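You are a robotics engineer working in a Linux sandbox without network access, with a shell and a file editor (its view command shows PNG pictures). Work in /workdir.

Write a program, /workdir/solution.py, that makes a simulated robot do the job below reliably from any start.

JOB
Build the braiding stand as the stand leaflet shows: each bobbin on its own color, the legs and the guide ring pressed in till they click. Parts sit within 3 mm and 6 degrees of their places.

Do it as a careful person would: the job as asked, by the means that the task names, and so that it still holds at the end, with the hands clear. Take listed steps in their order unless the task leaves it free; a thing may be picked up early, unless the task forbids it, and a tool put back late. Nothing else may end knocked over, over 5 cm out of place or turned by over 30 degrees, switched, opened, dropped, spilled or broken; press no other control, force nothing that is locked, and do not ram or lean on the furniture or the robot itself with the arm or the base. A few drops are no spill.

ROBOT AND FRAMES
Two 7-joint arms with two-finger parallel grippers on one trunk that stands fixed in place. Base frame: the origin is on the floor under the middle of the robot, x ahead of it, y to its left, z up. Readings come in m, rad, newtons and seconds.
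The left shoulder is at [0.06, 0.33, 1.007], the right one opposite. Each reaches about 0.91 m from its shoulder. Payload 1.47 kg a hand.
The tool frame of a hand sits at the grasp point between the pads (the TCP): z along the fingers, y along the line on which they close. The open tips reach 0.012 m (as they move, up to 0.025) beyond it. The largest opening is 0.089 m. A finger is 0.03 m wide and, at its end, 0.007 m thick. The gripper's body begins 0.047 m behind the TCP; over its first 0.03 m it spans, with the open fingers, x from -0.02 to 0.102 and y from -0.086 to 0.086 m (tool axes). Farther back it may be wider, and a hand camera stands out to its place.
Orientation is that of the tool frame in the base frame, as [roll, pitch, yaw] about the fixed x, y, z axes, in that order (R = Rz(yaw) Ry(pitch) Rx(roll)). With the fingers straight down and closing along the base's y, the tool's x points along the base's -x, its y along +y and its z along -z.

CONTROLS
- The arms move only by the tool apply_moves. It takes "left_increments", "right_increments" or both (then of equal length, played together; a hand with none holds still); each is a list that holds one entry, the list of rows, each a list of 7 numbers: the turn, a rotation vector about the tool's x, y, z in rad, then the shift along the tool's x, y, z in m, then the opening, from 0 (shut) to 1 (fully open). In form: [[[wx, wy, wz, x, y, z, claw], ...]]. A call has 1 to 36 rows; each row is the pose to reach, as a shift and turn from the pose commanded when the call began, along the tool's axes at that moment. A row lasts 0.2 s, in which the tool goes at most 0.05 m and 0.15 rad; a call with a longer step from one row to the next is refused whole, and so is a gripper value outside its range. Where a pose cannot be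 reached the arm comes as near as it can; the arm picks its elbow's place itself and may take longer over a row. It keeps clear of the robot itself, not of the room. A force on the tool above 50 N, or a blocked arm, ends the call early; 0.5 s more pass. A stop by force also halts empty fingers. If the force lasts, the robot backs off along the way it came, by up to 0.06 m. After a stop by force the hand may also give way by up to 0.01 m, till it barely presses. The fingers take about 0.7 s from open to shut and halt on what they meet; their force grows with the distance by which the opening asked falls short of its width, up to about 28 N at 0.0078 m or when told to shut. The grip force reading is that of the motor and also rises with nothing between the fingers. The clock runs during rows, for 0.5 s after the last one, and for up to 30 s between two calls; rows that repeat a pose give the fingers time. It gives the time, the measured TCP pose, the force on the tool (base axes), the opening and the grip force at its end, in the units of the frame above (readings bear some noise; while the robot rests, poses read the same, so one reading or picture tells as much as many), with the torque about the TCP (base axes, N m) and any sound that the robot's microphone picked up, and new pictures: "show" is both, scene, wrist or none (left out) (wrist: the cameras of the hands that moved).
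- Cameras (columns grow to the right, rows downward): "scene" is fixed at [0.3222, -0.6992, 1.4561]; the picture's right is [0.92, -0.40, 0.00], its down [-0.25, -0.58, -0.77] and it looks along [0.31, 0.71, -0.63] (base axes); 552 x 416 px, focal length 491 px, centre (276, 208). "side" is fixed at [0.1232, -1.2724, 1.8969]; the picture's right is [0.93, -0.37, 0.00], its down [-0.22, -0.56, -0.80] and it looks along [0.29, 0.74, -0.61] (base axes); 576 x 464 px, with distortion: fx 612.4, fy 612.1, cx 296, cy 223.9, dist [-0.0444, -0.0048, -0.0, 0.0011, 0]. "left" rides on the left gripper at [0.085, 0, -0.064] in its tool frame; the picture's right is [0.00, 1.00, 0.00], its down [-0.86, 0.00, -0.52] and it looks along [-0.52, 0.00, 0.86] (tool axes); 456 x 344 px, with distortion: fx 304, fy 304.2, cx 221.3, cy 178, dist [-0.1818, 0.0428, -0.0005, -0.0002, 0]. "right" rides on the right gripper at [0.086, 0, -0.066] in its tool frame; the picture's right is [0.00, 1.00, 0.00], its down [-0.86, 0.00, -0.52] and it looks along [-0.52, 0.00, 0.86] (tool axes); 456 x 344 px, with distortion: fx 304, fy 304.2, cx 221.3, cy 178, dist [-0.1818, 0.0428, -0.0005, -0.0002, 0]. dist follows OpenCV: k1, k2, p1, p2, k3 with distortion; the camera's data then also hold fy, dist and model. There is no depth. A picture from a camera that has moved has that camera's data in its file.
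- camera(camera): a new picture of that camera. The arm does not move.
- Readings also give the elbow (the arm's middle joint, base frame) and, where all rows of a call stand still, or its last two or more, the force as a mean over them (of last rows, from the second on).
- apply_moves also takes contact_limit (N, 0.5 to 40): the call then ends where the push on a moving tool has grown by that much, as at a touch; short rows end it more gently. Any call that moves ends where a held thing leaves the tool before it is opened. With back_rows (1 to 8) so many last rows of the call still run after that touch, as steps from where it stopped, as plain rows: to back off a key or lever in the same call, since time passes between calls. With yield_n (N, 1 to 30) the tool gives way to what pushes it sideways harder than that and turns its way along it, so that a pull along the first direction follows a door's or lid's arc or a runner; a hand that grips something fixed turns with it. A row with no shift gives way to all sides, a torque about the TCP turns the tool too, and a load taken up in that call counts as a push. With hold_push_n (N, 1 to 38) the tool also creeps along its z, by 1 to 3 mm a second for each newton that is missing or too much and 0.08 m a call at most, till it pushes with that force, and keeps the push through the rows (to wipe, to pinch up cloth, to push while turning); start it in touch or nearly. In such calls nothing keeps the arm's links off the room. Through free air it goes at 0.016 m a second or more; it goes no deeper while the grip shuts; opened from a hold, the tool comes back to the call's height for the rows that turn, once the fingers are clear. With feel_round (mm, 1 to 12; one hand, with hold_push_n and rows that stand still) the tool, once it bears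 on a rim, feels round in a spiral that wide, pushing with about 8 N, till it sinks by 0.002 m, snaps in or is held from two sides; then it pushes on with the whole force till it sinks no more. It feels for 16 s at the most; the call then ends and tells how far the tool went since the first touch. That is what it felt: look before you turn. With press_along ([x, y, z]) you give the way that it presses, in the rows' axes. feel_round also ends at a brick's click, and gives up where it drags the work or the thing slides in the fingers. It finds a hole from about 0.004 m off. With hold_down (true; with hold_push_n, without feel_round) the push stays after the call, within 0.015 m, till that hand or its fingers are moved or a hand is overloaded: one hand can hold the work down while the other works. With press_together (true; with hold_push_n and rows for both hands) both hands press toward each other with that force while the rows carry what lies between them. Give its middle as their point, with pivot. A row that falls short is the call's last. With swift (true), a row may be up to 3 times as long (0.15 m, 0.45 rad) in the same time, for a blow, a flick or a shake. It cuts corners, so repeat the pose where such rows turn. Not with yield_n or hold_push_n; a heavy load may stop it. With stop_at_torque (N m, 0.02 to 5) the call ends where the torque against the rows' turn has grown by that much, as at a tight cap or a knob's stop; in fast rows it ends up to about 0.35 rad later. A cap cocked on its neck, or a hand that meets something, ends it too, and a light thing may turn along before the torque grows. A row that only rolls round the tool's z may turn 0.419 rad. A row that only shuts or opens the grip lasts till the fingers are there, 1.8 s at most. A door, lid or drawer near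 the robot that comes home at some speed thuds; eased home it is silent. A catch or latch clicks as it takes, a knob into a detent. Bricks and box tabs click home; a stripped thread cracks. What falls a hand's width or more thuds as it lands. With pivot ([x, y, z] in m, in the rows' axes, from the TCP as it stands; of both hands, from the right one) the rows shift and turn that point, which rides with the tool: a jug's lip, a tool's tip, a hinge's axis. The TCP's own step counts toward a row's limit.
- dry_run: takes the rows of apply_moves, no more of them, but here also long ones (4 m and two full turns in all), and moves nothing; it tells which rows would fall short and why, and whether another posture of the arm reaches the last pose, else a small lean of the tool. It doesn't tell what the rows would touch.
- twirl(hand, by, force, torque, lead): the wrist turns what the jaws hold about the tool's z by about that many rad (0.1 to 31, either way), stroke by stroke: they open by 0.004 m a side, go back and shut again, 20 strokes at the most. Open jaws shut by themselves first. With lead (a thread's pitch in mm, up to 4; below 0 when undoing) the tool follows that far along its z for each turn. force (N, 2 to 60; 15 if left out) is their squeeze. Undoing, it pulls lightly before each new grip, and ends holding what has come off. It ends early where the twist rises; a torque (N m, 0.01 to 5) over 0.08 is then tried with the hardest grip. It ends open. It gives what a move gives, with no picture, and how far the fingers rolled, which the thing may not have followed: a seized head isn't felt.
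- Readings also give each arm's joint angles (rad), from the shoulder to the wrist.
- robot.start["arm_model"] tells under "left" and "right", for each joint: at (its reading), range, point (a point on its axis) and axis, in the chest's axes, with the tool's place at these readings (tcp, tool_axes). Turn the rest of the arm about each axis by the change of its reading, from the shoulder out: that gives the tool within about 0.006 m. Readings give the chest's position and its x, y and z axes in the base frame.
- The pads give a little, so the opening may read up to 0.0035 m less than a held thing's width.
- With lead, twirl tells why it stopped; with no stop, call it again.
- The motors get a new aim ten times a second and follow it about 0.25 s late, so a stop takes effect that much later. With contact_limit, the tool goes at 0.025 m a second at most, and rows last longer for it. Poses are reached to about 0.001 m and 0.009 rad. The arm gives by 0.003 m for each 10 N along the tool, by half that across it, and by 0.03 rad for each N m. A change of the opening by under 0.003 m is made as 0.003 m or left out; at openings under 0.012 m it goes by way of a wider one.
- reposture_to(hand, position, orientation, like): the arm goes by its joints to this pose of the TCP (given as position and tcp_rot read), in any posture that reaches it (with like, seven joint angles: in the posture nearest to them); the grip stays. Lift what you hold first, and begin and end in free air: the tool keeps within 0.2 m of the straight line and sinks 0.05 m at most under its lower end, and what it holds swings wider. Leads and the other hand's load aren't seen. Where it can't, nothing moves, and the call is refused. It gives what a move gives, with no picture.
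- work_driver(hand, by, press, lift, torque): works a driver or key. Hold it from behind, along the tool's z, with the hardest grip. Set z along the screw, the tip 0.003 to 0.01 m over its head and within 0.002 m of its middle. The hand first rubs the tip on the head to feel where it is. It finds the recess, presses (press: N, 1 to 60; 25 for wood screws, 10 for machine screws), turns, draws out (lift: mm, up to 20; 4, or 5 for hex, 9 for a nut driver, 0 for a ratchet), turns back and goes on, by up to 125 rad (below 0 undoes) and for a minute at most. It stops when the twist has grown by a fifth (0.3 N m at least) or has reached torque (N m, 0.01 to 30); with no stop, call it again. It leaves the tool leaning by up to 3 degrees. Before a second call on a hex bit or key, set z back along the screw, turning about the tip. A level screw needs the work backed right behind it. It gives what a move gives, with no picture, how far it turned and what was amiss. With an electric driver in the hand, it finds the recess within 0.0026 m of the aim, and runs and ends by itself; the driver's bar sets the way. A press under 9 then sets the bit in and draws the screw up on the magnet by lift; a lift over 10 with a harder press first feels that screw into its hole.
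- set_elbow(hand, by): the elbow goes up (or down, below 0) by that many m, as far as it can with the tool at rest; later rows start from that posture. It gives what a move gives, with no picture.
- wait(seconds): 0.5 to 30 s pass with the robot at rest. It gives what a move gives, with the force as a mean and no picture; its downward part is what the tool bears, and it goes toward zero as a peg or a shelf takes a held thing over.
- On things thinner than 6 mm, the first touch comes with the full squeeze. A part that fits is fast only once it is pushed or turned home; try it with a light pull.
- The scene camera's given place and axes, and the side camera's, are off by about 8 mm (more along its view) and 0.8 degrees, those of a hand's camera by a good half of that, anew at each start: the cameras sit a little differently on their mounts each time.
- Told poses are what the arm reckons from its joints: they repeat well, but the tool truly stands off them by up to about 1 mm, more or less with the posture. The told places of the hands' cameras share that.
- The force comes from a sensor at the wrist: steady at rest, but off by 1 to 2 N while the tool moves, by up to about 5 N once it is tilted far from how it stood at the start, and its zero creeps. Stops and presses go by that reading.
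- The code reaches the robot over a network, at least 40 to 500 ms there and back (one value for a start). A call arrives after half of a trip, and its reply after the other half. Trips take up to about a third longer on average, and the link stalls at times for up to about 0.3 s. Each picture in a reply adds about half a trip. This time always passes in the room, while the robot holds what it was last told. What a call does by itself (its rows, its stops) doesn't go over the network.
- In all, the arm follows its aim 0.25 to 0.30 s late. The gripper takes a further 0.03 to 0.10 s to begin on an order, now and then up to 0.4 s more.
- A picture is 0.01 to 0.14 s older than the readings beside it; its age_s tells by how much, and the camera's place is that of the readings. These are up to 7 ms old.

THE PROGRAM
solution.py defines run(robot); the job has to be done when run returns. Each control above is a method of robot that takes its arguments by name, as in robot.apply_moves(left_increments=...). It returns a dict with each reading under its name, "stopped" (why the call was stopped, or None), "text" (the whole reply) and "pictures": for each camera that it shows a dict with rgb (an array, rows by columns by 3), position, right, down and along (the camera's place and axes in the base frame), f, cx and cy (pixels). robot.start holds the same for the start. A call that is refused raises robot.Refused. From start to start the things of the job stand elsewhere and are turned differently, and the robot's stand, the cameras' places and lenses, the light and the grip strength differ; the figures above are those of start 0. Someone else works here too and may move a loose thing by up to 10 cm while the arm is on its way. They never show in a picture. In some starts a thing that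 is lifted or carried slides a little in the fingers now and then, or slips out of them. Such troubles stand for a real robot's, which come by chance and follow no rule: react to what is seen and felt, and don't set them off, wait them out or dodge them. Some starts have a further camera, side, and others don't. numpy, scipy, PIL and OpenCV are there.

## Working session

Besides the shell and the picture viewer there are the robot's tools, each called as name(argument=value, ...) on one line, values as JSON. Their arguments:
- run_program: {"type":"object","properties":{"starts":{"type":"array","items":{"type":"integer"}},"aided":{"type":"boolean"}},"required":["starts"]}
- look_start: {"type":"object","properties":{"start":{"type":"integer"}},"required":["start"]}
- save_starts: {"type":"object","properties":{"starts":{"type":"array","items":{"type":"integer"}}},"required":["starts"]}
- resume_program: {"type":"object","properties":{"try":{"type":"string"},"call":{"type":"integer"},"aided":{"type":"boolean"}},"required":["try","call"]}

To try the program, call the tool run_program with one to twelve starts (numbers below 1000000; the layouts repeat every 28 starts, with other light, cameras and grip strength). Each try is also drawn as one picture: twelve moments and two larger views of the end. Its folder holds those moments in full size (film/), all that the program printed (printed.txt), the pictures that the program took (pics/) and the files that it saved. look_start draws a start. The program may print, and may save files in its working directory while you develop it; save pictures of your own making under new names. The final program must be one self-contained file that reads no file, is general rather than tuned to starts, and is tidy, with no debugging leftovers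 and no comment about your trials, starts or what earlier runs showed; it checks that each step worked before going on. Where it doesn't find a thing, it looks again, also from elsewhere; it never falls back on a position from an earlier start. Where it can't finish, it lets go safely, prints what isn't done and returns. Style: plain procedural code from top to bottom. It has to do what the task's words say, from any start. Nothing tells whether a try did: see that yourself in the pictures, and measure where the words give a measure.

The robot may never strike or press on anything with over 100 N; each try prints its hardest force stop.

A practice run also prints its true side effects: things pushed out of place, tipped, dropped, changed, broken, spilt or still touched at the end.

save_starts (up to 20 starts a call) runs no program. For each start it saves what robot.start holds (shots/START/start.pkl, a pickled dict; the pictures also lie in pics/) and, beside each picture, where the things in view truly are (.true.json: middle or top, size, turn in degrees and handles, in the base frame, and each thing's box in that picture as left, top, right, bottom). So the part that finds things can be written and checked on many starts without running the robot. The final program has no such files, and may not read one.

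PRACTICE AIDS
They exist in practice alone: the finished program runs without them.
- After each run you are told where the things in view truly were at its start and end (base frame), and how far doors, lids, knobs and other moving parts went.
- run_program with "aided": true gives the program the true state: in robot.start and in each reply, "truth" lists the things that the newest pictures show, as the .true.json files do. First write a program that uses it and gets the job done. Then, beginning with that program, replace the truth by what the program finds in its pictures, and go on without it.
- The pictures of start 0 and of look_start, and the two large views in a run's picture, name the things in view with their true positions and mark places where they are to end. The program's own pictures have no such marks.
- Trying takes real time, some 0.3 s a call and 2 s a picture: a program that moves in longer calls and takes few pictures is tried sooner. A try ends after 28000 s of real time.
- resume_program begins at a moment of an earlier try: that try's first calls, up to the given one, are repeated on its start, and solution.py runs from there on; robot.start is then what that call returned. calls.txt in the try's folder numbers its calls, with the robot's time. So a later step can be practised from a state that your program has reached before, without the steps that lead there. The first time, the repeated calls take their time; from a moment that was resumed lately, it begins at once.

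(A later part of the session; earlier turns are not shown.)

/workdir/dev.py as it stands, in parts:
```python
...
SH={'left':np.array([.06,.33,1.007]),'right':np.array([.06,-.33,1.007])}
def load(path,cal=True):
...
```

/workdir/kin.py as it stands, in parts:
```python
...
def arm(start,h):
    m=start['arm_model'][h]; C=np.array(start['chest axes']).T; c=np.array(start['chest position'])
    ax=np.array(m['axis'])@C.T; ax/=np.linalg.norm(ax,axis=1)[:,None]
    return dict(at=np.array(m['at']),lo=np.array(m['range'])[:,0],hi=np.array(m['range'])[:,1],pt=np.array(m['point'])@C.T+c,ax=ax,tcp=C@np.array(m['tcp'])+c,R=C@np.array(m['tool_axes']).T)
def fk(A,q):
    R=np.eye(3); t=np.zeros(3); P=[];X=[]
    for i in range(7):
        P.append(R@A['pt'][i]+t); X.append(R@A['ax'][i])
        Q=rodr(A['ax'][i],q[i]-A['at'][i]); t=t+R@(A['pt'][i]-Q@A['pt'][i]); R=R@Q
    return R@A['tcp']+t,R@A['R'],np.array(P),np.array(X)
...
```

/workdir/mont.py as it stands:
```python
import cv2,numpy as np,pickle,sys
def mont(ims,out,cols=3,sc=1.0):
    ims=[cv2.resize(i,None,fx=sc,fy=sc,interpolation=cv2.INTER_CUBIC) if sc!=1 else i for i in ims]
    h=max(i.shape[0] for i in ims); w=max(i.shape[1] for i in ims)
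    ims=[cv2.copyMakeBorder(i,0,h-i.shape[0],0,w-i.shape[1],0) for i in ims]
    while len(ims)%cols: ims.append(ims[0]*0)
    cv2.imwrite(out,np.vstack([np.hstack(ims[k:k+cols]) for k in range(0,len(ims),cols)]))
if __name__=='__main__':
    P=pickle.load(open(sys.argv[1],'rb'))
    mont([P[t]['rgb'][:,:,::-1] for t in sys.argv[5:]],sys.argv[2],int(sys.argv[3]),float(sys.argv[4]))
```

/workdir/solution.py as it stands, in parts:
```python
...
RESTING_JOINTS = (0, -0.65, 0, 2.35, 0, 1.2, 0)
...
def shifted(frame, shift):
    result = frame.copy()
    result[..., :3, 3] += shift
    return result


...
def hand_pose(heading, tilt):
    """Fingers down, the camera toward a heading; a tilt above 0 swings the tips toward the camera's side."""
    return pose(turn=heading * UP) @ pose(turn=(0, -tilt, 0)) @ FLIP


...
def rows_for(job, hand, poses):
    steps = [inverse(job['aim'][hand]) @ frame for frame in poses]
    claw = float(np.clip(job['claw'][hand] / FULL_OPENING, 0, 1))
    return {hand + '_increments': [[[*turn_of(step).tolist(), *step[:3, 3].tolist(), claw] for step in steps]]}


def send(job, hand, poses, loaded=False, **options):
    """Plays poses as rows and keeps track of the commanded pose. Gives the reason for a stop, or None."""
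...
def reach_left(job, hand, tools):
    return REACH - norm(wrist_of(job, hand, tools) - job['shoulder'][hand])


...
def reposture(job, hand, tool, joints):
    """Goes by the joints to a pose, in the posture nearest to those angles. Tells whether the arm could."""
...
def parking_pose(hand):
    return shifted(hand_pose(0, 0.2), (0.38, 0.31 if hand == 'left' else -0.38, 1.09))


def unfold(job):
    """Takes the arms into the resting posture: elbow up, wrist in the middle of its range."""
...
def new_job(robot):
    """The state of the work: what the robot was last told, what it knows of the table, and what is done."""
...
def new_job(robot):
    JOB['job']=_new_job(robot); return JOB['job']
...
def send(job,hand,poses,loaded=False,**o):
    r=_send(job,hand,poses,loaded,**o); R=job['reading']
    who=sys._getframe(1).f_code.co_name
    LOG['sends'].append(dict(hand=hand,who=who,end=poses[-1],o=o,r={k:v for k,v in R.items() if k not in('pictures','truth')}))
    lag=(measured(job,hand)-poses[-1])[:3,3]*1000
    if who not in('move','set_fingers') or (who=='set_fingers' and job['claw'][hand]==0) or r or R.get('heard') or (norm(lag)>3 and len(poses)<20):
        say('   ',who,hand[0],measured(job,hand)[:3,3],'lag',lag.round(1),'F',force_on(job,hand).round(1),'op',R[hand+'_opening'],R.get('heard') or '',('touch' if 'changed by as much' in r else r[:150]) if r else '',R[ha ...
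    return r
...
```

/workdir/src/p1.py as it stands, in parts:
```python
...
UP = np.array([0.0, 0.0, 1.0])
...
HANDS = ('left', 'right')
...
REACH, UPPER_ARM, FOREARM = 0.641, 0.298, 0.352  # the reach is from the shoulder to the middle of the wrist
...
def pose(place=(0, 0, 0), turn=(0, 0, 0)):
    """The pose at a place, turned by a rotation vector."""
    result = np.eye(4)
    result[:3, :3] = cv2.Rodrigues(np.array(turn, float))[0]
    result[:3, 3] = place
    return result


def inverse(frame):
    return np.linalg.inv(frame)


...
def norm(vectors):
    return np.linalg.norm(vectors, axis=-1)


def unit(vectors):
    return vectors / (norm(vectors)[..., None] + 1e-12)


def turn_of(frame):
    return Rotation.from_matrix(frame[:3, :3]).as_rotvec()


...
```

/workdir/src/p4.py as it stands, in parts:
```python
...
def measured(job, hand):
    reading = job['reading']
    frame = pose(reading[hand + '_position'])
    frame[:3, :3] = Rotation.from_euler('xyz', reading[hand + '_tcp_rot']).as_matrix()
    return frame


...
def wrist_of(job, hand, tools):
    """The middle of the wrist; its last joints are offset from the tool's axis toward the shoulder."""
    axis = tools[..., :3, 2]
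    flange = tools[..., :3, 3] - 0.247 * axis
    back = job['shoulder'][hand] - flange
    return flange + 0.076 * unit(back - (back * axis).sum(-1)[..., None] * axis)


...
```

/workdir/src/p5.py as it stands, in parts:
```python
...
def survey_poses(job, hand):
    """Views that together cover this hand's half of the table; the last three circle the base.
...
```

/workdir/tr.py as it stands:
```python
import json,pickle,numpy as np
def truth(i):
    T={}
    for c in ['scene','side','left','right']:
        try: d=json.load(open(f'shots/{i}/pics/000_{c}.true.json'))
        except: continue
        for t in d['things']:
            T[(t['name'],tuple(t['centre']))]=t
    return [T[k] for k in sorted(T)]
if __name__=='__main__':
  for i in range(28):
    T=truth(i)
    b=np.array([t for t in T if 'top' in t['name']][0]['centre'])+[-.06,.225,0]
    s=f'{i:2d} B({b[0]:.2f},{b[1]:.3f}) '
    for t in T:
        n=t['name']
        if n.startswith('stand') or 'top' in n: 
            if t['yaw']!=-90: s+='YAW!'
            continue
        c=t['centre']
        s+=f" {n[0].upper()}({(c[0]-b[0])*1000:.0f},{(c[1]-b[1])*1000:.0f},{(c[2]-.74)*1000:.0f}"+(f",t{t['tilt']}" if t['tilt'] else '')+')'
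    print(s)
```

```bash
cd /workdir && cat src/dev_rec.py dev.py ed.py mk.sh kin.py t9.py t10.py d2.py; ls
```

```text
import pickle,sys,time
np.set_printoptions(precision=4,suppress=True,linewidth=170)
LOG=dict(views=[],sends=[],events=[])
JOB={}
def say(*a):
    t=JOB['job']['reading']['time'] if 'job' in JOB else 0
    LOG['events'].append('%6.1f '%t+' '.join(str(x) for x in a))
_new_job=new_job
def new_job(robot):
    JOB['job']=_new_job(robot); return JOB['job']
_photograph=photograph
def photograph(job,hand):
    robot=job['robot']; got={}
    class R:
        def camera(self,**k):
            got['r']=robot.camera(**k); return got['r']
    job['robot']=R()
    try: v=_photograph(job,hand)
    finally: job['robot']=robot
    pic=dict(got['r']['pictures'][hand])
    LOG['views'].append(dict(tag=sys._getframe(1).f_code.co_name,hand=hand,pic=pic,tool=measured(job,hand),opening=opening_of(job,hand),truth=got['r'].get('truth'),
        q=job['reading'][hand+'_joint angles'],time=job['reading']['time'],parts=dict(job['parts']),stand=job.get('stand'),held=job['held'],mount=job['mount'][hand],done=list(job['done']),board=dict(job['board'][hand])))
    JOB['truth']=got['r'].get('truth')
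    return v
_send=send
def send(job,hand,poses,loaded=False,**o):
    r=_send(job,hand,poses,loaded,**o); R=job['reading']
    who=sys._getframe(1).f_code.co_name
    LOG['sends'].append(dict(hand=hand,who=who,end=poses[-1],o=o,r={k:v for k,v in R.items() if k not in('pictures','truth')}))
    lag=(measured(job,hand)-poses[-1])[:3,3]*1000
    if who not in('move','set_fingers') or (who=='set_fingers' and job['claw'][hand]==0) or r or R.get('heard') or (norm(lag)>3 and len(poses)<20):
        say('   ',who,hand[0],measured(job,hand)[:3,3],'lag',lag.round(1),'F',force_on(job,hand).round(1),'op',R[hand+'_opening'],R.get('heard') or '',('touch' if 'changed by as much' in r else r[:150]) if r else '',R[hand+'_joint angles'] if who=='move' else '')
    return r
def mm(v): return (np.array(v)*1000).round(1)
def near_truth(frame):
    T=JOB.get('truth')
    if not T: return ''
    t=min(T,key=lambda t:norm(frame[:3,3]-t['centre'])); return 'truth %s err %s tilt %s'%(t['name'],mm(frame[:3,3]-t['centre']),t['tilt'])
def wrap(name,after):
    f=globals()[name]
    def g(*a,**k):
        t=time.process_time(); r=f(*a,**k); after(r,time.process_time()-t,*a); return r
    globals()[name]=g
def deg(f): return round(float(np.degrees(np.arccos(np.clip(f[2,2],-1,1)))),1)
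wrap('choose',lambda r,t,job,name:say('CHOOSE',name,r[0],'seat' if r[1] is None else ('relay',r[1][:3,3],deg(r[1])),'%.1fs'%t))
def _plan(r,t,job,hand,name,target):
    if r[1] is None: say('  plan',hand,'none'); return
    g=inverse(r[2])@r[1]; pl=r[3]@inverse(g)
    say('  plan',hand,'%.2f'%r[0],'pick tilt %.0f turn %.1f'%(180-deg(r[2]),heading_of(job,hand,r[2])[0]),'place tilt %.0f turn %.1f'%(180-deg(pl),heading_of(job,hand,pl)[0]),'grasp',mm(g[:3,3]),'%.1fs'%t)
wrap('plan',_plan)
wrap('reposture',lambda r,t,job,hand,tool,j:say('  reposture',hand,r,np.round(j,2),np.round(job['reading'][hand+'_joint angles'],2),mm((measured(job,hand)-tool)[:3,3]),job['reading'].get('stopped') or ''))
wrap('look_again',lambda r,t,job,hand,name:say('  look',job['parts'][name][:3,3],deg(job['parts'][name]),near_truth(job['parts'][name]),'%.1fs'%t))
def _judge(r,t,name,frame,*a):
    who=sys._getframe(2).f_code.co_name
    if who in('in_seat','look_again','take_stock'): say('  judge',who,name,'%.2f'%r[0],mm((r[1]-frame)[:3,3]))
wrap('judge',_judge)
def _sn(r,t,name,place,*a):
    if sys._getframe(2).f_code.co_name=='look_again': say('  search %.2f'%r[0],'' if r[1] is None else (mm(r[1][:3,3]-place),deg(r[1])))
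wrap('search_near',_sn)
def _al(r,t,name,*a):
    who=sys._getframe(2).f_code.co_name
    if who=='look_in_hand': JOB.setdefault('ih',[]).append((r[1][0],r[0]))
    elif name=='base': say('  align',who,name,mm(r[0]),np.round(r[1],2))
wrap('align',_al)
def _ih(r,t,job,hand,grasp,doubt):
    R=JOB.pop('ih'); R.insert(0,R.pop(22)); b=max(R[1:],key=lambda x:x[0])
    say('  in hand %.2f'%R[0][0],mm(R[0][1][:5]),'alt %.2f'%b[0],mm(b[1][:5]),'TAKEN' if b[0]-doubt>R[0][0] else '',near_truth(measured(job,hand)@job['held'][1]))
wrap('look_in_hand',_ih)
wrap('thread_on',lambda r,t,job,hand,goal,entry:say('  lowered',r,mm((measured(job,hand)@job['held'][1]-goal)[:3,3])))
wrap('take_stock',lambda r,t,job:say('STOCK %.0fs'%t,job['stands']['left'][:3,3],job['stands']['right'][:3,3],{n:(f[:3,3].round(3).tolist(),deg(f)) for n,f in job['parts'].items() if n not in job['done']}))
_init=Setback.__init__
def _sb(self,*a): _init(self,*a); say('SETBACK',*a)
Setback.__init__=_sb
_run=run
def run(robot):
    try: _run(robot)
    finally:
        LOG['truth']=robot.start.get('truth'); pickle.dump(LOG,open('data.pkl','wb')); open('log.txt','w').write('\n'.join(LOG['events'])+'\n')
import os,glob,pickle,time,sys
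SRC=''.join(open(f'/workdir/src/p{k}.py').read() for k in range(1,9) if os.path.exists(f'/workdir/src/p{k}.py'))
exec(SRC)
from mont import mont
np.set_printoptions(precision=3,suppress=True,linewidth=170)
SH={'left':np.array([.06,.33,1.007]),'right':np.array([.06,-.33,1.007])}
def load(path,cal=True):
    D=pickle.load(open(path,'rb')); V=[]
    for v in D['views']:
        w=make_view(v['pic']); w.update({k:v[k] for k in v if k!='pic'}); w.update(fingers=finger_solids(v['tool'],v['opening'])); w['camera']=w['told']@v.get('mount',np.eye(4)); V.append(w)
    job=dict(mount={},shoulder=SH,parts={},done=[],held=None,white={})
    if cal:
        for h in HANDS:
            vs=[v for v in V if v['hand']==h][:6]
            job['stand']=calibrate(job,h,vs)
        for v in V: v['camera']=v['told']@job['mount'][v['hand']]
    T={}
    for tr in [D['truth']]+[v['truth'] for v in V[:12]]:
        for t in tr or []: T[(t['name'],tuple(t['centre']))]=t
    return job,V,list(T.values())
def surveys():
    out=[]
    for p in sorted(glob.glob('/workdir/runs/01[013]_*/data.pkl')):
        if len(pickle.load(open(p,'rb'))['views'])==12: out.append(p)
    return out
KIND={'large counterweight':'large weight','small counterweight':'small weight','wound bobbin':'red bobbin','round stand top':'top','stand leg':'leg 1','guide ring':'ring'}
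def draw(view,name,frame,col=(255,0,255),sc=3,im=None):
    im=cv2.resize(view['image'].clip(0,255).astype(np.uint8)[:,:,::-1],None,fx=sc,fy=sc,interpolation=cv2.INTER_CUBIC) if im is None else im
    ic=inverse(view['camera'])@frame; e=outline(name,inverse(ic)[:3,3])
    for p in pixels(view,moved(ic,e[:,:3])):
        x,y=((p+.5)*sc-.5).round().astype(int)
        if 0<=x<im.shape[1]-1 and 0<=y<im.shape[0]-1: im[y:y+2,x:x+2]=col
    return im
def crop(im,view,frame,half,sc=3):
    c=((project(view,[frame[:3,3]])[0]+.5)*sc).clip(-2000,4000); return cv2.getRectSubPix(im,(2*half,2*half),(float(c[0]),float(c[1])))
def sub(f,a,b,n=1):
    s=open(f).read(); assert s.count(a)>=1,(f,a); assert n==0 or s.count(a)==n,(f,a,s.count(a)); open(f,'w').write(s.replace(a,b))
def swap(f,first,nxt,new):
    s=open(f).read(); a=s.index(first); b=s.index(nxt,a+1) if nxt else len(s); open(f,'w').write(s[:a]+new+s[b:])
#!/bin/bash
cd /workdir; cat src/p[1-8].py "$@" > solution.py; python -c "import solution" && wc -l solution.py
import numpy as np
from scipy.spatial.transform import Rotation as Rot
def skew(a): return np.array([[0,-a[2],a[1]],[a[2],0,-a[0]],[-a[1],a[0],0]])
def rodr(a,t):
    K=skew(a); return np.eye(3)+np.sin(t)*K+(1-np.cos(t))*K@K
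def arm(start,h):
    m=start['arm_model'][h]; C=np.array(start['chest axes']).T; c=np.array(start['chest position'])
    ax=np.array(m['axis'])@C.T; ax/=np.linalg.norm(ax,axis=1)[:,None]
    return dict(at=np.array(m['at']),lo=np.array(m['range'])[:,0],hi=np.array(m['range'])[:,1],pt=np.array(m['point'])@C.T+c,ax=ax,tcp=C@np.array(m['tcp'])+c,R=C@np.array(m['tool_axes']).T)
def fk(A,q):
    R=np.eye(3); t=np.zeros(3); P=[];X=[]
    for i in range(7):
        P.append(R@A['pt'][i]+t); X.append(R@A['ax'][i])
        Q=rodr(A['ax'][i],q[i]-A['at'][i]); t=t+R@(A['pt'][i]-Q@A['pt'][i]); R=R@Q
    return R@A['tcp']+t,R@A['R'],np.array(P),np.array(X)
def ik(A,p,R,q,ref=None,n=100):
    q=np.array(q,float)
    for k in range(n):
        pp,RR,P,X=fk(A,q)
        e=np.r_[p-pp,0.3*Rot.from_matrix(R@RR.T).as_rotvec()]
        J=np.vstack([np.cross(X,pp-P).T,0.3*X.T])
        Ji=J.T@np.linalg.inv(J@J.T+1e-4*np.eye(6))
        dq=Ji@e
        if ref is not None and k<n-10: dq+=0.2*(np.eye(7)-Ji@J)@(ref-q)
        dq*=min(1,0.3/max(1e-9,np.abs(dq).max()))
        q=np.clip(q+dq,A['lo']+.05,A['hi']-.05)
    return q,np.linalg.norm(e)
# finder on recorded surveys -> layouts/NN.pkl
from dev import *
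import dev
os.makedirs('layouts',exist_ok=True)
def stock(path):
    D=pickle.load(open(path,'rb')); job=dict(mount={h:np.eye(4) for h in HANDS},shoulder=SH,parts={},done=[],held=None,views=[],hand='left',board={h:{} for h in HANDS})
    def sv(job,hand):
        dev_use(job,hand); out=[]
        for v in [v for v in D['views'] if v['hand']==hand and v['tag']=='survey'][:7]:
            w=make_view(v['pic']); w.update(board=job['board'][hand],fingers=finger_solids(v['tool'],v['opening'])); out.append(w)
        return out
    def dev_use(job,hand):
        if hand!=job['hand']: job['hand']=hand; set_stand(job,job['stands'][hand])
    dev.survey=sv
    job['stand']=D['views'][-1]['stand'] if D['views'][0]['stand'] is None else D['views'][0]['stand']; job['stands']={h:job['stand'] for h in HANDS}
    job['parts'] = {name: job['stand'] @ pose(place) for name, place in zip(LEGS + ['top'], RACK_PLACES + [TOP_PLACE])}
    take_stock(job)
    T={}
    for tr in [D['truth']]+[v['truth'] for v in D['views'][:14]]:
        for t in tr or []: T[(t['name'],tuple(t['centre']))]=t
    return job,list(T.values())
if __name__=='__main__':
  for path in sys.argv[1:]:
    t0=time.time(); job,T=stock(path+'/data.pkl'); s=int(path.split('start')[1].strip('/'))
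    b=[t for t in T if t['name']=='stand base'][0]['centre']
    print(path,'%.0fs'%(time.time()-t0),'stand err',[((job['stands'][h][:3,3]-[b[0],b[1],.7708])*1000).round(1) for h in HANDS],'MISSING' if len(job['parts'])<12 else '',set(SEATS)-set(job['parts']) or '')
    for n,f in job['parts'].items():
        t=min(T,key=lambda t:norm(f[:3,3]-t['centre'])); e=(f[:3,3]-t['centre'])*1000-(job['stand'][:3,3]-[b[0],b[1],.7708])*1000; tilt=np.degrees(np.arccos(np.clip(f[2,2],-1,1)))
        if norm(e)>2.5 or abs(tilt-t['tilt'])>3 or t['name']!=[k for k,v in KIND.items() if v.split()[0 if 'weight' in v or 'leg' in v else -1] in n][0]: print('    ',n,t['name'],e.round(1),'tilt %.0f/%d'%(tilt,t['tilt']))
    pickle.dump(dict(stand=job['stand'],parts=job['parts']),open('layouts/%02d.pkl'%(s%28),'wb'))
# planner + travel on a mock robot
from dev import *
import dev
def mock(L,verbose=True):
    job=dict(shoulder=SH,parts=dict(L['parts']),stand=L['stand'],stands={h:L['stand'] for h in HANDS},done=[],held=None,views=[],hand='left',clicks=0,claw={h:.089 for h in HANDS},aim={h:parking_pose(h) for h in HANDS})
    def _send(job,hand,poses,loaded=False,**o):
        job['aim'][hand]=poses[-1]
        if reach_left(job,hand,np.array(poses)).min()<-.005: print('   OUT OF REACH')
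    dev.send=_send; dev.measured=lambda job,h:job['aim'][h]; dev.tuck_elbow=lambda *a:None
    dev.opening_of=lambda job,h:max(job['claw'][h],PARTS[job['cur']]['width'] if job['claw'][h]==0 else 0)
    dev.look_again=lambda *a:True; dev.look_in_hand=lambda *a:None; dev.in_seat=lambda *a:True; dev.force_on=lambda *a:np.zeros(3); dev.bear_down=lambda *a:None
    dev.feel_to=lambda job,h,end:(_send(job,h,[end if dev.sys._getframe(1).f_code.co_name!='lower_onto' else shifted(end,.004*UP)]),0)[1]
    def _plan(job,hand,name,target):
        r=PL(job,hand,name,target); job['last']=(hand,r); return r
    dev.plan=_plan
    def _pc(*a):
        r=PC(*a); job['pc']=(a[2],r); return r
    dev.pose_costs=_pc
    out=[]
    for name in SEATS:
        job['cur']=name
        for k in range(4):
            if name in job['done']: break
            t0=time.time(); msg=''
            try: build_in(job,name)
            except Setback as e:
                msg=str(e)
                if 'click' in msg: 
                    job['done'].append(name); T,c=job['pc']; c=c+8*(1+T[:,2,2]); msg='press %.0f/%.1f'%(deg(T[c.argmin()]),c.min())
                else:
                    msg='!!!! '+msg; job['done'].append(name); job['held']=None; job['parts'][name]=seat_of(job,name); job['aim']={h:parking_pose(h) for h in HANDS}
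            h,r=job['last']
            if r[1] is None: out.append((name,np.inf,msg)); continue
            g=inverse(r[2])@r[1]; pl=r[3]@inverse(g)
            out.append((name,r[0],'%s %s pick %2.0f/%4.1f place %2.0f/%4.1f g%s %s %.0fs'%(h[0],'seat' if name in job['done'] else 'RELAY%.0f'%(180-deg(r[3])),deg(r[2]),heading_of(job,h,r[2])[0],deg(pl),heading_of(job,h,pl)[0],(g[:3,3]*1000).round(0),msg,time.time()-t0)))
    return out
PL,PC=dev.plan,dev.pose_costs
deg=lambda f:180-np.degrees(np.arccos(np.clip(f[2,2],-1,1)))
if __name__=='__main__':
    lim=float(sys.argv[1])
    for k in sys.argv[2:]:
        print('layout',k)
        for n,c,m in mock(pickle.load(open('layouts/%02d.pkl'%int(k),'rb'))):
            if c>lim or '!!' in m or 'RELAY' in m: print('  %-13s %.2f %s'%(n,c,m))
from dev import *
import dev
def views(path,tag=None):
    D=pickle.load(open(path+'/data.pkl','rb')); out=[]
    for v in D['views']:
        if tag and v['tag']!=tag: continue
        w=make_view(v['pic']); w.update({k:v[k] for k in v if k!='pic'}); w.update(fingers=finger_solids(v['tool'],v['opening'])); w['camera']=w['told']@v['mount']; w['raw']=v['pic']['rgb']; out.append(w)
    return out
def up(v,sc,gamma=.7):
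    return cv2.resize((255*(np.asarray(v['raw'])/255.)**gamma).astype(np.uint8)[:,:,::-1],None,fx=sc,fy=sc,interpolation=cv2.INTER_CUBIC)
def dots(im,v,name,frame,sc,col=(255,0,255)):
    p=shown_edges(v,name,inverse(v['camera'])@frame,[])[1]
    for q in p:
        x,y=((q+.5)*sc-.5).round().astype(int)
        if 0<=x<im.shape[1]-1 and 0<=y<im.shape[0]-1: im[y:y+2,x:x+2]=col
    return im
body.py
cal0.npy
colours.pkl
d2.py
dev.py
ed.py
kin.py
layouts
lib0.py
lib1.py
m1.py
m2.py
m3.py
mk.sh
mont.py
pics
runs
shots
solution.py
src
start0
t1.py
t10.py
t11.py
t12.py
t2.py
t3.py
t4.py
t5.py
t6.py
t7.py
t8.py
t9.py
tr.py
v
vis0.py
```

```bash
cd /workdir && ls runs | tail -12 && grep -n -B14 -A3 -m1 "fell short" runs/018_start11/log.txt | cut -c1-230
```

```text
017_start15
017_start22
017_start4
017_start6
018_start11
018_start14
018_start2
018_start3
018_start5
018_start7
018_start8
018_start9
88- 280.5   reposture left True [ 0.39  0.21 -0.07  2.49 -1.55  0.15  2.04] [ 0.5  -0.04 -0.12  2.49 -1.64  0.35  2.03] [-0.1  0.2 -0.5] 
89- 283.0   search 0.59 (array([-0.2,  0.1, -0.6]), 88.5)
90- 283.0   judge look_again green bobbin 0.65 [ 0.3 -0.  -1.1]
91- 283.0   look [0.4482 0.2497 0.7559] 88.5 truth wound bobbin err [-0.8  1.7  0.9] tilt 91 1.4s
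92- 283.0   plan left 3.12 pick tilt 52 turn 0.2 place tilt 40 turn -1.6 grasp [ 0.   0.  23.7] 0.6s
93- 288.3   reposture left True [ 0.17 -0.26  0.14  2.99 -2.53  0.58  2.77] [ 0.26 -0.24  0.1   2.98 -2.57  0.52  2.89] [ 0.2 -0.   0.3] 
94- 292.8     feel_to l [0.4298 0.2494 0.7705] lag [ 0.2  0.1 -0.1] F [-0.5  0.6  0.2] op 0.044   
95- 293.9     set_fingers l [0.4295 0.2494 0.7705] lag [-0.2  0.1 -0.1] F [-0.6  0.7  0.4] op 0.0292   
96- 299.4   reposture left False [ 0.59 -0.96 -0.71  1.68 -2.44 -0.89  2.09] [-1.69 -0.96  1.57  1.68 -2.44 -0.89  2.09] [ 0.   0.2 -0.3] 
97- 301.8     move l [0.6219 0.152  0.9635] lag [-62.4  33.    0.4] F [-0.7  0.3 -0.4] op 0.0292   [-2.391, -1.258, 1.728, 0.471, -2.436, -1.506, 1.934]
98- 302.6     move l [0.6219 0.1515 0.9636] lag [-62.4  32.5   0.5] F [-0.5  0.3 -0.3] op 0.0292   [-2.414, -1.264, 1.73, 0.426, -2.433, -1.522, 1.948]
99- 303.5     move l [0.6219 0.1516 0.9638] lag [-62.4  32.6   0.7] F [-0.4  0.2 -0.4] op 0.0292   [-2.414, -1.264, 1.73, 0.428, -2.433, -1.522, 1.948]
100- 304.4     move l [0.6219 0.1516 0.9637] lag [-62.4  32.6   0.6] F [-0.4  0.3 -0.3] op 0.0292   [-2.414, -1.264, 1.73, 0.428, -2.433, -1.522, 1.948]
101- 305.2     move l [0.6219 0.1516 0.9637] lag [-62.4  32.6   0.6] F [-0.5  0.4 -0.3] op 0.0292   [-2.414, -1.264, 1.73, 0.428, -2.433, -1.522, 1.948]
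102: 305.2 SETBACK the left arm fell short of a pose
103- 307.3   reposture left False [ 0.39 -0.98 -0.53  1.68 -2.41 -0.91  2.06] [-1.69 -0.98  1.55  1.68 -2.41 -0.91  2.06] [-0.5 -0.3 -0.1] 
104- 312.8   reposture left True [ 0.16 -0.27  0.07  2.83 -2.53  0.37  2.7 ] [ 0.25 -0.27 -0.01  2.83 -2.55  0.36  2.74] [-0.  -0.1 -0.1] 
105- 316.4     feel_to l [0.4303 0.2491 0.7704] lag [ 0.8 -0.2  3.9] F [-0.9  0.5  0.4] op 0.0292  touch 
```

```bash
cd /workdir && for s in 2 8; do grep -n -B8 -A3 "no free way" runs/018_start$s/log.txt | cut -c1-200; echo; done; grep -n -B8 -A2 "touched something" runs/018_start9/log.txt | cut -c1-200
```

```text
66- 216.9     feel_to l [ 0.7468 -0.0802  0.8071] lag [ 0.4 -0.7  2.7] F [0.1 0.2 2.8] op 0.0292   
67- 216.9   lowered True [ 0.5 -0.7 -1.3]
68- 217.9     set_fingers l [ 0.7462 -0.0795  0.804 ] lag [-0.6  0.7 -3.1] F [0.2 0.1 0.2] op 0.0437   
69- 219.1   judge in_seat red bobbin 0.61 [ 0.  -0.1 -1. ]
70- 219.1   plan left 2.97 pick tilt 30 turn 1.6 place tilt 60 turn 1.1 grasp [-0.  -0.  23.7] 0.5s
71- 219.1   plan right none
72- 219.1 CHOOSE green bobbin left seat 0.9s
73- 219.1   plan left 2.97 pick tilt 30 turn 1.6 place tilt 60 turn 1.1 grasp [-0.  -0.  23.7] 0.5s
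74: 221.5 SETBACK no free way for the left hand
75- 224.4     move l [ 0.7209 -0.064   1.0563] lag [ 0.8  0.5 -4.3] F [ 0.   0.1 -0.8] op 0.0437   [0.565, 0.723, -0.045, 0.953, 0.026, 0.953, 0.002]
76- 251.8   align fit base [ 0.3 -0.1 -0.2  0.   0.   1.8] [0.95 0.96 0.94]
77- 273.4   reposture right True [ 0.38 -0.   -0.3   2.12 -0.11  0.41  0.17] [-0.28 -0.    0.36  2.12 -0.11  0.41  0.16] [0.5 0.1 0.2] 

91- 298.8   in hand 0.62 [ 1.6  0.9  0.5 -0.2 13.1] alt 0.73 [ -0.7   1.    6.1   0.2 143.5]  truth wound bobbin err [ 0.1 -0.2  2.4] tilt 179
92- 304.9     feel_to l [ 0.6075 -0.0953  0.8011] lag [ 0.3 -0.9  5.3] F [ 0.4  1.  -0.1] op 0.0292  touch 
93- 304.9   lowered True [ 0.3 -0.9  1.3]
94- 307.2   judge in_seat yellow bobbin 0.62 [ 0.5 -0.2 -1.4]
95- 307.2   plan left 1.24 pick tilt 30 turn -0.8 place tilt 30 turn -0.3 grasp [ 0.   0.  21.7] 0.4s
96- 307.2   plan right none
97- 307.2 CHOOSE blue bobbin left seat 1.1s
98- 307.2   plan left 1.24 pick tilt 30 turn -0.8 place tilt 30 turn -0.3 grasp [ 0.   0.  21.7] 0.4s
99: 309.9 SETBACK no free way for the left hand
100- 317.6   reposture left True [ 0.25 -0.03  0.55  1.28 -0.71  1.56  0.99] [ 0.91 -0.02 -0.12  1.27 -0.71  1.56  0.99] [ 0.5  0.3 -0.1] 
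101- 345.1   align fit base [-0.  -0.  -0.   0.   0.  -0.6] [0.93 0.92 0.98]
102- 379.7   align fit base [-0.3 -0.3 -0.2  0.   0.  -0.4] [0.96 0.94 0.91]

70- 224.5   plan right 2.23 pick tilt 40 turn 0.7 place tilt 40 turn 1.0 grasp [ 0.  -0.  23.7] 0.5s
71- 224.5 CHOOSE green bobbin left seat 1.0s
72- 224.5   plan left 1.54 pick tilt 20 turn -1.5 place tilt 20 turn -1.8 grasp [-7.   0.  21.7] 0.5s
73- 233.7   search 0.71 (array([ 0.1, -0.2,  0.2]), 0.2)
74- 233.7   judge look_again green bobbin 0.70 [ 1.1  0.8 -0.8]
75- 233.7   look [0.6908 0.0953 0.7667] 0.2 truth wound bobbin err [-1.2  1.3  0.7] tilt 0 3.9s
76- 233.7   plan left 1.40 pick tilt 20 turn -1.5 place tilt 20 turn -1.8 grasp [-7.   0.  21.7] 0.6s
77- 243.3     feel_to l [0.6851 0.0764 0.802 ] lag [-1.1 -5.6 17.4] F [-0.9 -0.6  0.5] op 0.0441  touch 
78: 243.3 SETBACK the fingers touched something on their way to it
79- 275.0   align fit base [ 0.3  0.2 -0.6  0.   0.  -1.2] [0.89 0.97 0.92]
80- 297.0   reposture right True [ 0.47  0.   -0.2   2.06 -0.26  0.58  0.46] [ 0.16  0.    0.12  2.06 -0.25  0.58  0.46] [-0.1  0.4  0.1] 
```

```bash
cd /workdir && python tr.py | cut -c1-260
```

```text
 0 B(0.65,0.015)  G(96,-353,10) L(-94,-88,15) S(-151,-306,15) W(-157,210,26) W(0,308,26) W(155,149,26) W(181,256,18)
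 1 B(0.60,0.015)  G(-39,-383,10) L(129,-140,15) S(-128,-264,15) W(-181,157,22,t19) W(-139,212,26) W(115,352,15,t90) W(156,260,26)
 2 B(0.65,-0.085)  G(-163,-275,18) L(-145,-114,15) S(-29,-378,7) W(-154,11,26) W(-15,320,26) W(57,358,15,t90) W(80,264,26)
 3 B(0.70,0.065)  G(-174,-343,14,t12) L(-124,-101,15) S(-48,-273,15) W(-137,316,26) W(-65,239,26) W(-7,360,15,t90) W(23,229,26)
 4 B(0.55,-0.085)  G(-153,-335,15,t16) L(-172,-93,13,t20) S(47,-322,15) W(-164,-11,26) W(-157,130,26) W(-3,226,26) W(109,343,21,t18)
 5 B(0.60,0.065)  G(-73,-212,18) L(-149,-127,15) S(-174,-280,12,t24) W(-131,49,26) W(-103,119,26) W(98,129,26) W(116,314,26)
 6 B(0.55,0.065)  G(-77,-301,18) L(-157,51,15) S(-170,-273,13,t35) W(-148,254,26) W(39,241,26) W(153,239,26) W(198,313,15,t90)
 7 B(0.65,0.015)  G(-177,-237,16,t16) L(-84,-142,15) S(-93,-250,15) W(-182,48,18) W(-108,251,26) W(-4,344,21,t15) W(153,181,26)
 8 B(0.65,-0.085)  G(-170,-271,17,t23) L(-181,-46,11,t14) S(-50,-258,15) W(-140,359,15,t90) W(18,238,26) W(110,298,26) W(116,218,26)
 9 B(0.65,-0.035)  G(-127,-201,18) L(-179,0,12,t15) S(-49,-339,7) W(-71,214,26) W(-40,343,21,t17) W(22,320,26) W(42,129,26)
10 B(0.65,-0.035)  G(-95,-222,18) L(-157,2,15) S(-171,-224,12,t30) W(-181,198,21,t19) W(-68,225,26) W(-5,314,26) W(206,243,15,t90)
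11 B(0.65,0.065)  G(-109,-340,15,t14) L(-155,18,15) S(-28,-267,15) W(-201,183,15,t91) W(-159,152,26) W(2,251,26) W(162,206,26)
12 B(0.65,-0.085)  G(-157,-353,10) L(-175,-173,12,t17) S(-20,-308,15) W(-90,121,26) W(-11,127,26) W(30,278,26) W(108,272,26)
13 B(0.60,0.065)  G(-160,-232,18) L(-145,-24,15) S(-139,-374,7) W(-149,97,26) W(-91,125,26) W(26,249,26) W(75,308,26)
14 B(0.60,-0.085)  G(-54,-268,18) L(-176,133,12,t17) S(123,-293,15) W(-62,223,26) W(-2,343,21,t17) W(11,127,26) W(199,304,15,t90)
15 B(0.65,0.065)  G(-91,-205,18) L(-161,-122,15) S(-172,-205,12,t28) W(-183,245,21,t16) W(-84,274,26) W(58,316,26) W(150,142,26)
16 B(0.60,-0.035)  G(-86,-353,10) L(-145,153,15) S(-35,-241,15) W(-18,211,26) W(-12,270,26) W(143,228,26) W(199,159,15,t90)
17 B(0.65,0.015)  G(-172,-299,17,t20) L(-128,-29,15) S(-88,-206,15) W(-148,244,26) W(-127,47,26) W(68,225,26) W(103,341,21,t19)
18 B(0.65,0.015)  G(-105,-386,10) L(-146,-16,15) S(-148,-305,15) W(-152,79,26) W(-150,300,26) W(29,343,21,t16) W(61,233,26)
19 B(0.65,0.065)  G(-56,-252,18) L(-66,-169,15) S(-81,-368,7) W(42,262,26) W(80,323,26) W(118,218,26) W(159,148,26)
20 B(0.65,-0.085)  G(26,-395,10) L(-155,-22,15) S(-146,-400,7) W(-134,67,26) W(-29,319,26) W(87,324,26) W(148,271,26)
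21 B(0.65,0.015)  G(-59,-384,10) L(-50,-142,15) S(12,-317,15) W(-159,78,26) W(-129,355,15,t90) W(49,316,26) W(134,356,15,t90)
22 B(0.60,0.065)  G(-146,-215,18) L(-115,-128,15) S(7,-395,7) W(-126,242,26) W(-78,340,18) W(-17,367,15,t90) W(188,132,21,t62)
23 B(0.60,0.065)  G(-116,-364,10) L(-169,-74,14,t23) S(18,-333,12,t26) W(-145,316,26) W(-138,71,26) W(21,296,26) W(108,211,26)
24 B(0.60,0.015)  G(-125,-352,10) L(-120,-109,15) S(-9,-292,15) W(-159,239,26) W(-130,52,26) W(-113,340,18) W(144,131,26)
25 B(0.65,0.065)  G(-81,-231,18) L(-181,164,11,t14) S(-1,-340,7) W(-105,321,26) W(-91,225,26) W(13,313,26) W(120,296,26)
26 B(0.60,0.015)  G(-177,-260,15,t15) L(-21,-161,15) S(-84,-340,7) W(-150,358,15,t90) W(-149,181,26) W(-40,322,26) W(148,165,26)
27 B(0.60,0.015)  G(-164,-203,18) L(-132,-27,15) S(-86,-321,15) W(-144,162,26) W(-124,107,26) W(78,273,26) W(124,218,26)
```

```bash
cd /workdir && cat > t13.py <<'EOF'
from dev import *
import kin
S=pickle.load(open('shots/0/start.pkl','rb'))
A=kin.arm(S,'left')
q=np.array([0,0,0,1.57,0,1.57,0.])
p,R,P,X=kin.fk(A,q); print(P-P[0],X,p-P[0],R,sep='\n')
print(A['lo'],A['hi'])
A=kin.arm(S,'right')
p,R,P,X=kin.fk(A,q); print(P-P[0],X,p-P[0],R,sep='\n')
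for path in sorted(glob.glob('runs/01[78]_*/data.pkl')):
    D=pickle.load(open(path,'rb')); st=[v['stand'] for v in D['views'] if v['stand'] is not None][-1]
    q=np.array([s['r']['left_joint angles'] for s in D['sends']]); e=np.array([s['r']['left_elbow'] for s in D['sends']])
    qr=np.array([s['r']['right_joint angles'] for s in D['sends']])
    print(path[5:17],'wall-elbow %.3f'%(st[1,3]+.62-e[:,1].max()),'L j3',np.percentile(q[:,2],[0,5,95,100]).round(1),'j5',q[:,4].min().round(1),q[:,4].max().round(1),'j6',q[:,5].min().round(2),'| R j3',np.percentile(qr[:,2],[0,5,95,100]).round(1),'j5',qr[:,4].min().round(1),qr[:,4].max().round(1),'j6',qr[:,5].min().round(2))
EOF
python t13.py
```

```text
[[ 0.     0.     0.   ]
 [ 0.     0.     0.   ]
 [-0.    -0.     0.293]
 [ 0.053 -0.     0.293]
 [ 0.395 -0.     0.371]
 [ 0.395 -0.     0.371]
 [ 0.471 -0.     0.274]]
[[ 0.     0.    -1.   ]
 [ 0.     1.     0.   ]
 [ 0.    -0.    -1.   ]
 [ 0.     1.     0.   ]
 [-1.     0.    -0.001]
 [ 0.     1.     0.   ]
 [-0.002 -0.     1.   ]]
[ 0.472 -0.     0.124]
[[ 1.    -0.     0.002]
 [-0.    -1.     0.   ]
 [ 0.002 -0.    -1.   ]]
[-3.054 -2.025 -3.054 -0.052 -3.054 -1.658 -3.054] [3.054 2.059 3.054 3.159 3.054 3.107 3.054]
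[[ 0.     0.     0.   ]
 [ 0.     0.     0.   ]
 [-0.     0.     0.293]
 [ 0.052  0.     0.293]
 [ 0.395 -0.     0.371]
 [ 0.395 -0.     0.371]
 [ 0.471 -0.     0.274]]
[[ 0.     0.     1.   ]
 [ 0.     1.     0.   ]
 [ 0.     0.     1.   ]
 [ 0.     1.    -0.   ]
 [ 1.    -0.     0.001]
 [ 0.     1.     0.   ]
 [ 0.002  0.    -1.   ]]
[ 0.471 -0.     0.124]
[[ 1.    -0.     0.002]
 [-0.    -1.     0.   ]
 [ 0.002 -0.    -1.   ]]
017_start1/d wall-elbow 0.157 L j3 [-0.5 -0.5  0.5  0.9] j5 -1.2 0.6 j6 -0.02 | R j3 [-0.3 -0.3  2.6  2.6] j5 -0.9 0.6 j6 0.02
017_start10/ wall-elbow 0.106 L j3 [-0.7 -0.3  2.6  2.9] j5 -0.7 0.9 j6 -0.33 | R j3 [-0.1 -0.1  0.7  2.5] j5 -1.1 0.5 j6 0.04
017_start15/ wall-elbow 0.279 L j3 [-1.  -0.6  0.8  1. ] j5 -1.4 0.6 j6 0.01 | R j3 [-0.1 -0.1  1.   1.5] j5 -1.5 0.5 j6 0.12
017_start22/ wall-elbow 0.273 L j3 [-0.8 -0.4  0.6  0.9] j5 -1.5 0.8 j6 -0.95 | R j3 [-0.1 -0.1  1.3  2.9] j5 -1.4 0.6 j6 0.08
017_start4/d wall-elbow 0.177 L j3 [-0.1 -0.1  0.5  1.1] j5 -1.0 0.4 j6 0.04 | R j3 [-0.4 -0.2  0.3  0.5] j5 -0.5 0.6 j6 -0.05
017_start6/d wall-elbow 0.169 L j3 [-0.1  0.   2.6  2.8] j5 -0.5 2.4 j6 -0.01 | R j3 [-0.2 -0.2  0.3  1.1] j5 -0.7 0.1 j6 0.04
018_start11/ wall-elbow 0.307 L j3 [-1.9 -1.6  0.4  2. ] j5 -2.7 0.8 j6 -1.66 | R j3 [-0.1  0.1  0.5  0.8] j5 -0.6 0.4 j6 0.15
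018_start14/ wall-elbow 0.146 L j3 [-0.  -0.   0.4  0.7] j5 -2.4 0.2 j6 0.05 | R j3 [-0.6 -0.5  0.7  0.8] j5 -0.9 0.5 j6 -0.06
018_start2/d wall-elbow 0.104 L j3 [-0.5 -0.3  0.4  0.7] j5 -1.2 0.6 j6 0.1 | R j3 [-0.2 -0.1  0.7  1. ] j5 -0.8 0.5 j6 -0.0
018_start3/d wall-elbow 0.252 L j3 [-0.9 -0.5  0.5  1.2] j5 -0.9 0.5 j6 0.08 | R j3 [-0.4 -0.1  0.8  2.5] j5 -1.1 0.4 j6 0.17
018_start5/d wall-elbow 0.321 L j3 [-0.1 -0.   0.6  0.9] j5 -0.7 0.3 j6 -0.03 | R j3 [-0.1 -0.1  0.4  0.9] j5 -0.7 0.4 j6 0.09
018_start7/d wall-elbow 0.245 L j3 [-0.6 -0.3  0.4  0.8] j5 -0.7 0.6 j6 0.05 | R j3 [-0.2 -0.1  0.4  0.7] j5 -0.3 0.3 j6 0.05
018_start8/d wall-elbow 0.154 L j3 [-0.6 -0.1  0.3  0.7] j5 -1.1 0.5 j6 0.12 | R j3 [-0.2 -0.1  0.8  1.1] j5 -0.8 0.3 j6 0.01
018_start9/d wall-elbow 0.207 L j3 [-0.6 -0.   0.4  0.6] j5 -1.0 0.9 j6 0.08 | R j3 [-0.3 -0.1  0.8  1.8] j5 -0.7 0.3 j6 0.04
```

```bash
cd /workdir && cat > src/x_kin.py <<'EOF'


def joints_of(job, hand):
    return np.array(job['reading'][hand + '_joint angles']) * job['signs'][hand]


def arm_at(job, hand, joints):
    """The tool's pose and the elbow's place at these joint angles."""
    links = [(0, 0, 0), (0, 0, 0), (0, 0, 0), (0.0525, 0, 0.293), (-0.078, 0, 0.3425), (0, 0, 0), (-0.076, 0, 0.247)]
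    frames = [pose(job['shoulder'][hand])]
    for k, (link, angle) in enumerate(zip(links, joints)):
        frames.append(frames[-1] @ pose(link, (0, angle, 0) if k % 2 else (0, 0, angle)))
    return frames[-1] @ pose(turn=np.pi * UP), frames[4][:3, 3]


def posture_for(job, hand, tools):
    """The joint angles for these poses with the elbow straight above the line from shoulder to wrist."""
    axis, wrist = tools[..., :3, 2], wrist_of(job, hand, tools)
    for _ in range(5):
        arm = wrist - job['shoulder'][hand]
        length, azimuth = np.minimum(norm(arm), UPPER_ARM + FOREARM - 1e-4), np.arctan2(arm[..., 1], arm[..., 0])
        slope = np.arccos(unit(arm)[..., 2])
        upper = slope - 0.177 - np.arccos(np.clip((UPPER_ARM ** 2 + length ** 2 - FOREARM ** 2) / (2 * UPPER_ARM * length), -1, 1))
        fore = slope + 0.224 + np.arccos(np.clip((FOREARM ** 2 + length ** 2 - UPPER_ARM ** 2) / (2 * FOREARM * length), -1, 1))
        forearm = Rotation.from_euler('ZY', np.stack([azimuth, fore], -1).reshape(-1, 2)).as_matrix().reshape(*arm.shape, 3)
        along = forearm[..., 2]
        wrist = tools[..., :3, 3] - 0.247 * axis - 0.076 * unit(along - (along * axis).sum(-1)[..., None] * axis)
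    local = np.swapaxes(forearm, -1, -2) @ tools[..., :3, :3]
    return np.stack([azimuth, upper, 0 * upper, fore - upper, np.arctan2(local[..., 1, 2], local[..., 0, 2]),
                     np.arccos(np.clip(local[..., 2, 2], -1, 1)), np.arctan2(-local[..., 2, 1], local[..., 2, 0])], -1)
EOF
cat > t14.py <<'EOF'
from dev import *
exec(open('src/x_kin.py').read())
job=dict(shoulder=SH,signs={'left':np.array([-1,1,-1,1,-1,1,-1]),'right':np.ones(7)},searches=0)
D=pickle.load(open('runs/018_start5/data.pkl','rb'))
for s in D['sends'][::25]:
    job['reading']=s['r']; h=s['hand']; q=joints_of(job,h); T,e=arm_at(job,h,q); M=measured(job,h); c=posture_for(job,h,M)
    print(h[0],((T-M)[:3,3]*1000).round(0),'%.3f'%norm(turn_of(inverse(T)@M)),((e-s['r'][h+'_elbow'])*1000).round(0),q.round(2),c.round(2),'%.1f'%(1000*norm((arm_at(job,h,c)[0]-M)[:3,3])))
for B in [(.55,-.085),(.55,.065),(.7,.065),(.65,-.085)]:
    job['stand']=pose((B[0]+.04,B[1],.7708))
    for h in HANDS:
        P=np.array(survey_poses(job,h)); c=posture_for(job,h,P)
        print(B,h[0],'z',P[:,2,3].round(2),'j2',c[:,1].round(1),'j5',c[:,4].round(1),'j6',c[:,5].round(2))
EOF
python t14.py
```

```text
l [-0.  0.  0.] 0.003 [-0. -0. -0.] [-0.02 -0.7  -0.04  2.34 -0.02  1.3  -0.04] [-0.07 -0.7  -0.    2.35  0.01  1.3  -0.07] 0.6
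r [0. 0. 1.] 0.001 [-0.  0. -0.] [ 0.5   0.89  0.32  0.84 -0.49  1.37  1.29] [ 0.65  0.86  0.    0.88 -0.23  1.32  1.2 ] 1.0
l [ 0. -0.  1.] 0.002 [-0.  0.  0.] [-0.18  0.73 -0.35  1.43  0.27  1.02 -0.14] [-0.43  0.69  0.    1.44  0.01  0.99  0.01] 0.9
r [ 0. -1.  0.] 0.004 [-1.  0.  0.] [ 0.33  0.09  0.01  2.61 -0.36  0.45  0.26] [ 0.35  0.08  0.    2.61 -0.36  0.45  0.25] 0.6
l [ 0. -0. -0.] 0.001 [0. 0. 0.] [ 0.06  0.3  -0.57  2.33  0.62  0.55 -1.55] [-0.53  0.25  0.    2.35  0.33  0.48 -1.35] 0.6
l [ 1. -0.  1.] 0.001 [-1. -0.  0.] [-0.12  0.68 -0.27  1.58  0.21  0.91  0.33] [-0.33  0.65  0.    1.59 -0.    0.89  0.46] 0.9
l [-0. -0. -0.] 0.002 [-0. -0. -0.] [-0.27  0.76 -0.16  1.4  -0.12  1.24 -0.69] [-0.38  0.75  0.    1.4  -0.23  1.25 -0.63] 0.9
l [1. 1. 0.] 0.003 [ 1. -0.  1.] [-0.35  0.84 -0.08  1.24 -0.34  1.1  -1.39] [-0.4   0.83  0.    1.24 -0.4   1.11 -1.35] 1.0
l [-0. -0. -0.] 0.001 [-0. -0. -0.] [-0.3  -0.07  0.05  2.33  0.15  0.74 -0.7 ] [-0.25 -0.07 -0.    2.33  0.14  0.74 -0.69] 0.6
l [-0.  0.  1.] 0.001 [ 0.  0. -0.] [-0.3   0.71 -0.1   1.01  0.07  1.42  0.05] [-0.36  0.71  0.    1.02 -0.    1.41  0.08] 1.0
l [ 0. -0.  0.] 0.001 [ 0. -0.  0.] [-0.38  0.58 -0.18  1.42  0.1   1.15 -0.04] [-0.5   0.57  0.    1.43 -0.01  1.14  0.02] 0.9
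l [ 0. -0. -0.] 0.001 [ 0.  0. -0.] [-0.28  0.48 -0.14  1.63  0.07  1.03 -0.01] [-0.4   0.47  0.    1.64 -0.    1.02  0.04] 0.8
r [ 1. -0. -0.] 0.001 [ 0. -0. -1.] [ 0.43  0.69  0.44  0.75 -0.27  1.74 -1.02] [ 0.62  0.64  0.    0.79  0.    1.7  -1.13] 1.0
l [0. 1. 0.] 0.000 [-1.  1. -0.] [-0.16  0.63 -0.42  1.17  0.24  1.39 -0.12] [-0.43  0.59  0.    1.18 -0.    1.36  0.01] 1.0
(0.55, -0.085) l z [1.06 0.99 1.03 1.03 0.95 0.95 0.95] j2 [-0.4  0.1 -0.2 -0.   0.7  0.2  0.7] j5 [ 0.2  0.2  0.6  0.4  0.2 -1.4 -0.2] j6 [0.83 1.2  0.36 0.89 1.21 0.1  1.13]
(0.55, -0.085) r z [1.06 0.99 1.03 1.03 0.95 0.95 0.95] j2 [-0.4  0.1 -0.3 -0.4  0.3 -0.   0.3] j5 [ 0.1 -0.2  0.1 -0.2 -0.3  2.4  0.2] j6 [0.82 1.13 0.25 0.78 1.03 0.09 0.96]
(0.55, 0.065) l z [1.06 0.99 1.03 1.03 0.95 0.95 0.95] j2 [-0.4  0.1 -0.3 -0.3  0.4 -0.   0.3] j5 [-0.1  0.2 -0.   0.3  0.3 -2.4 -0.2] j6 [0.82 1.14 0.25 0.79 1.04 0.09 0.97]
(0.55, 0.065) r z [1.06 0.99 1.03 1.03 0.95 0.95 0.95] j2 [-0.4  0.1 -0.2 -0.1  0.6  0.2  0.6] j5 [-0.1 -0.2 -0.5 -0.4 -0.2  1.6  0.2] j6 [0.83 1.19 0.33 0.87 1.17 0.09 1.1 ]
(0.7, 0.065) l z [1.06 0.99 1.03 1.03 0.95 0.95 0.95] j2 [0.1 0.6 0.2 0.1 0.8 0.4 0.9] j5 [-0.   0.1 -0.   0.2  0.2 -0.6 -0.2] j6 [0.81 1.38 0.32 0.78 1.31 0.1  1.26]
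(0.7, 0.065) r z [1.06 0.99 1.03 1.03 0.95 0.95 0.95] j2 [0.1 0.7 0.3 0.3 0.8 0.5 0.9] j5 [-0.1 -0.2 -0.3 -0.3 -0.2  0.1  0.2] j6 [0.82 1.44 0.38 0.91 1.31 0.16 1.26]
(0.65, -0.085) l z [1.06 0.99 1.03 1.03 0.95 0.95 0.95] j2 [-0.1  0.5  0.1  0.2  0.8  0.4  0.9] j5 [ 0.1  0.2  0.5  0.3  0.2 -0.3 -0.2] j6 [0.8  1.32 0.36 0.9  1.31 0.11 1.26]
(0.65, -0.085) r z [1.06 0.99 1.03 1.03 0.95 0.95 0.95] j2 [-0.1  0.4  0.1 -0.   0.7  0.2  0.7] j5 [ 0.1 -0.2  0.1 -0.2 -0.2  1.1  0.2] j6 [0.79 1.26 0.28 0.75 1.22 0.1  1.14]
```

```bash
cd /workdir && cp solution.py v/sol_018.py && cat > src/x_exp.py <<'EOF'


def run(robot):
    np.set_printoptions(precision=2, suppress=True, linewidth=200)
    job = new_job(robot)
    job['signs'] = {'left': np.array([-1, 1, -1, 1, -1, 1, -1]), 'right': np.ones(7)}
    unfold(job)
    hand = 'left'
    rng = np.random.default_rng(1)
    goals = []
    while len(goals) < 22:
        t = pose((rng.uniform(.38, .8), rng.uniform(-.1, .42), rng.uniform(.97, 1.05)), rng.uniform(0, 1.0) * unit(np.r_[rng.normal(size=2), 0])) @ hand_pose(rng.uniform(-3, 3), 0)
        c = posture_for(job, hand, t)
        if reach_left(job, hand, t) > .005 and c[5] > .3 and abs(c[4]) < 1.6 and abs(c[6]) < 2.6 and c[3] < 2.85:
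            goals.append((t, c))
    out = open('exp.txt', 'w')
    for mode in ('rows', 'joints'):
        reposture(job, hand, parking_pose(hand), RESTING_JOINTS)
        for t, c in goals:
            q0, t0 = joints_of(job, hand), job['reading']['time']
            ok = True
            if mode == 'rows':
                a = posture_for(job, hand, job['aim'][hand])
                n = int(np.abs(c - a).max() / 0.01) + 2
                P = [arm_at(job, hand, a + (c - a) * s)[0] for s in np.linspace(0, 1, n)]
                rows = [job['aim'][hand]]
                for p in P:
                    d = inverse(rows[-1]) @ p
                    if norm(d[:3, 3]) > .03 or norm(turn_of(d)) > .11: rows.append(p)
                rows = rows[1:] + [t]
                for k in range(0, len(rows), 20):
                    try:
                        send(job, hand, rows[k:k + 20])
                    except robot.Refused as e:
                        ok = False
            else:
                ok = reposture(job, hand, t, c * job['signs'][hand])
            q = joints_of(job, hand)
            print(mode, ok, '%.1fs' % (job['reading']['time'] - t0), 'can', c, 'dev', q - c, 'err %.1f' % (1000 * norm((measured(job, hand) - t)[:3, 3])), job['reading']['stopped'] or '', file=out)
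        print(job['reading']['text'][:900], file=out)
    print(robot.dry_run(**rows_for(job, hand, [shifted(job['aim'][hand], (0.5, 0, 0))])), file=out)
    out.close()
EOF
./mk.sh src/x_kin.py src/x_exp.py
```

```text
1444 solution.py
```

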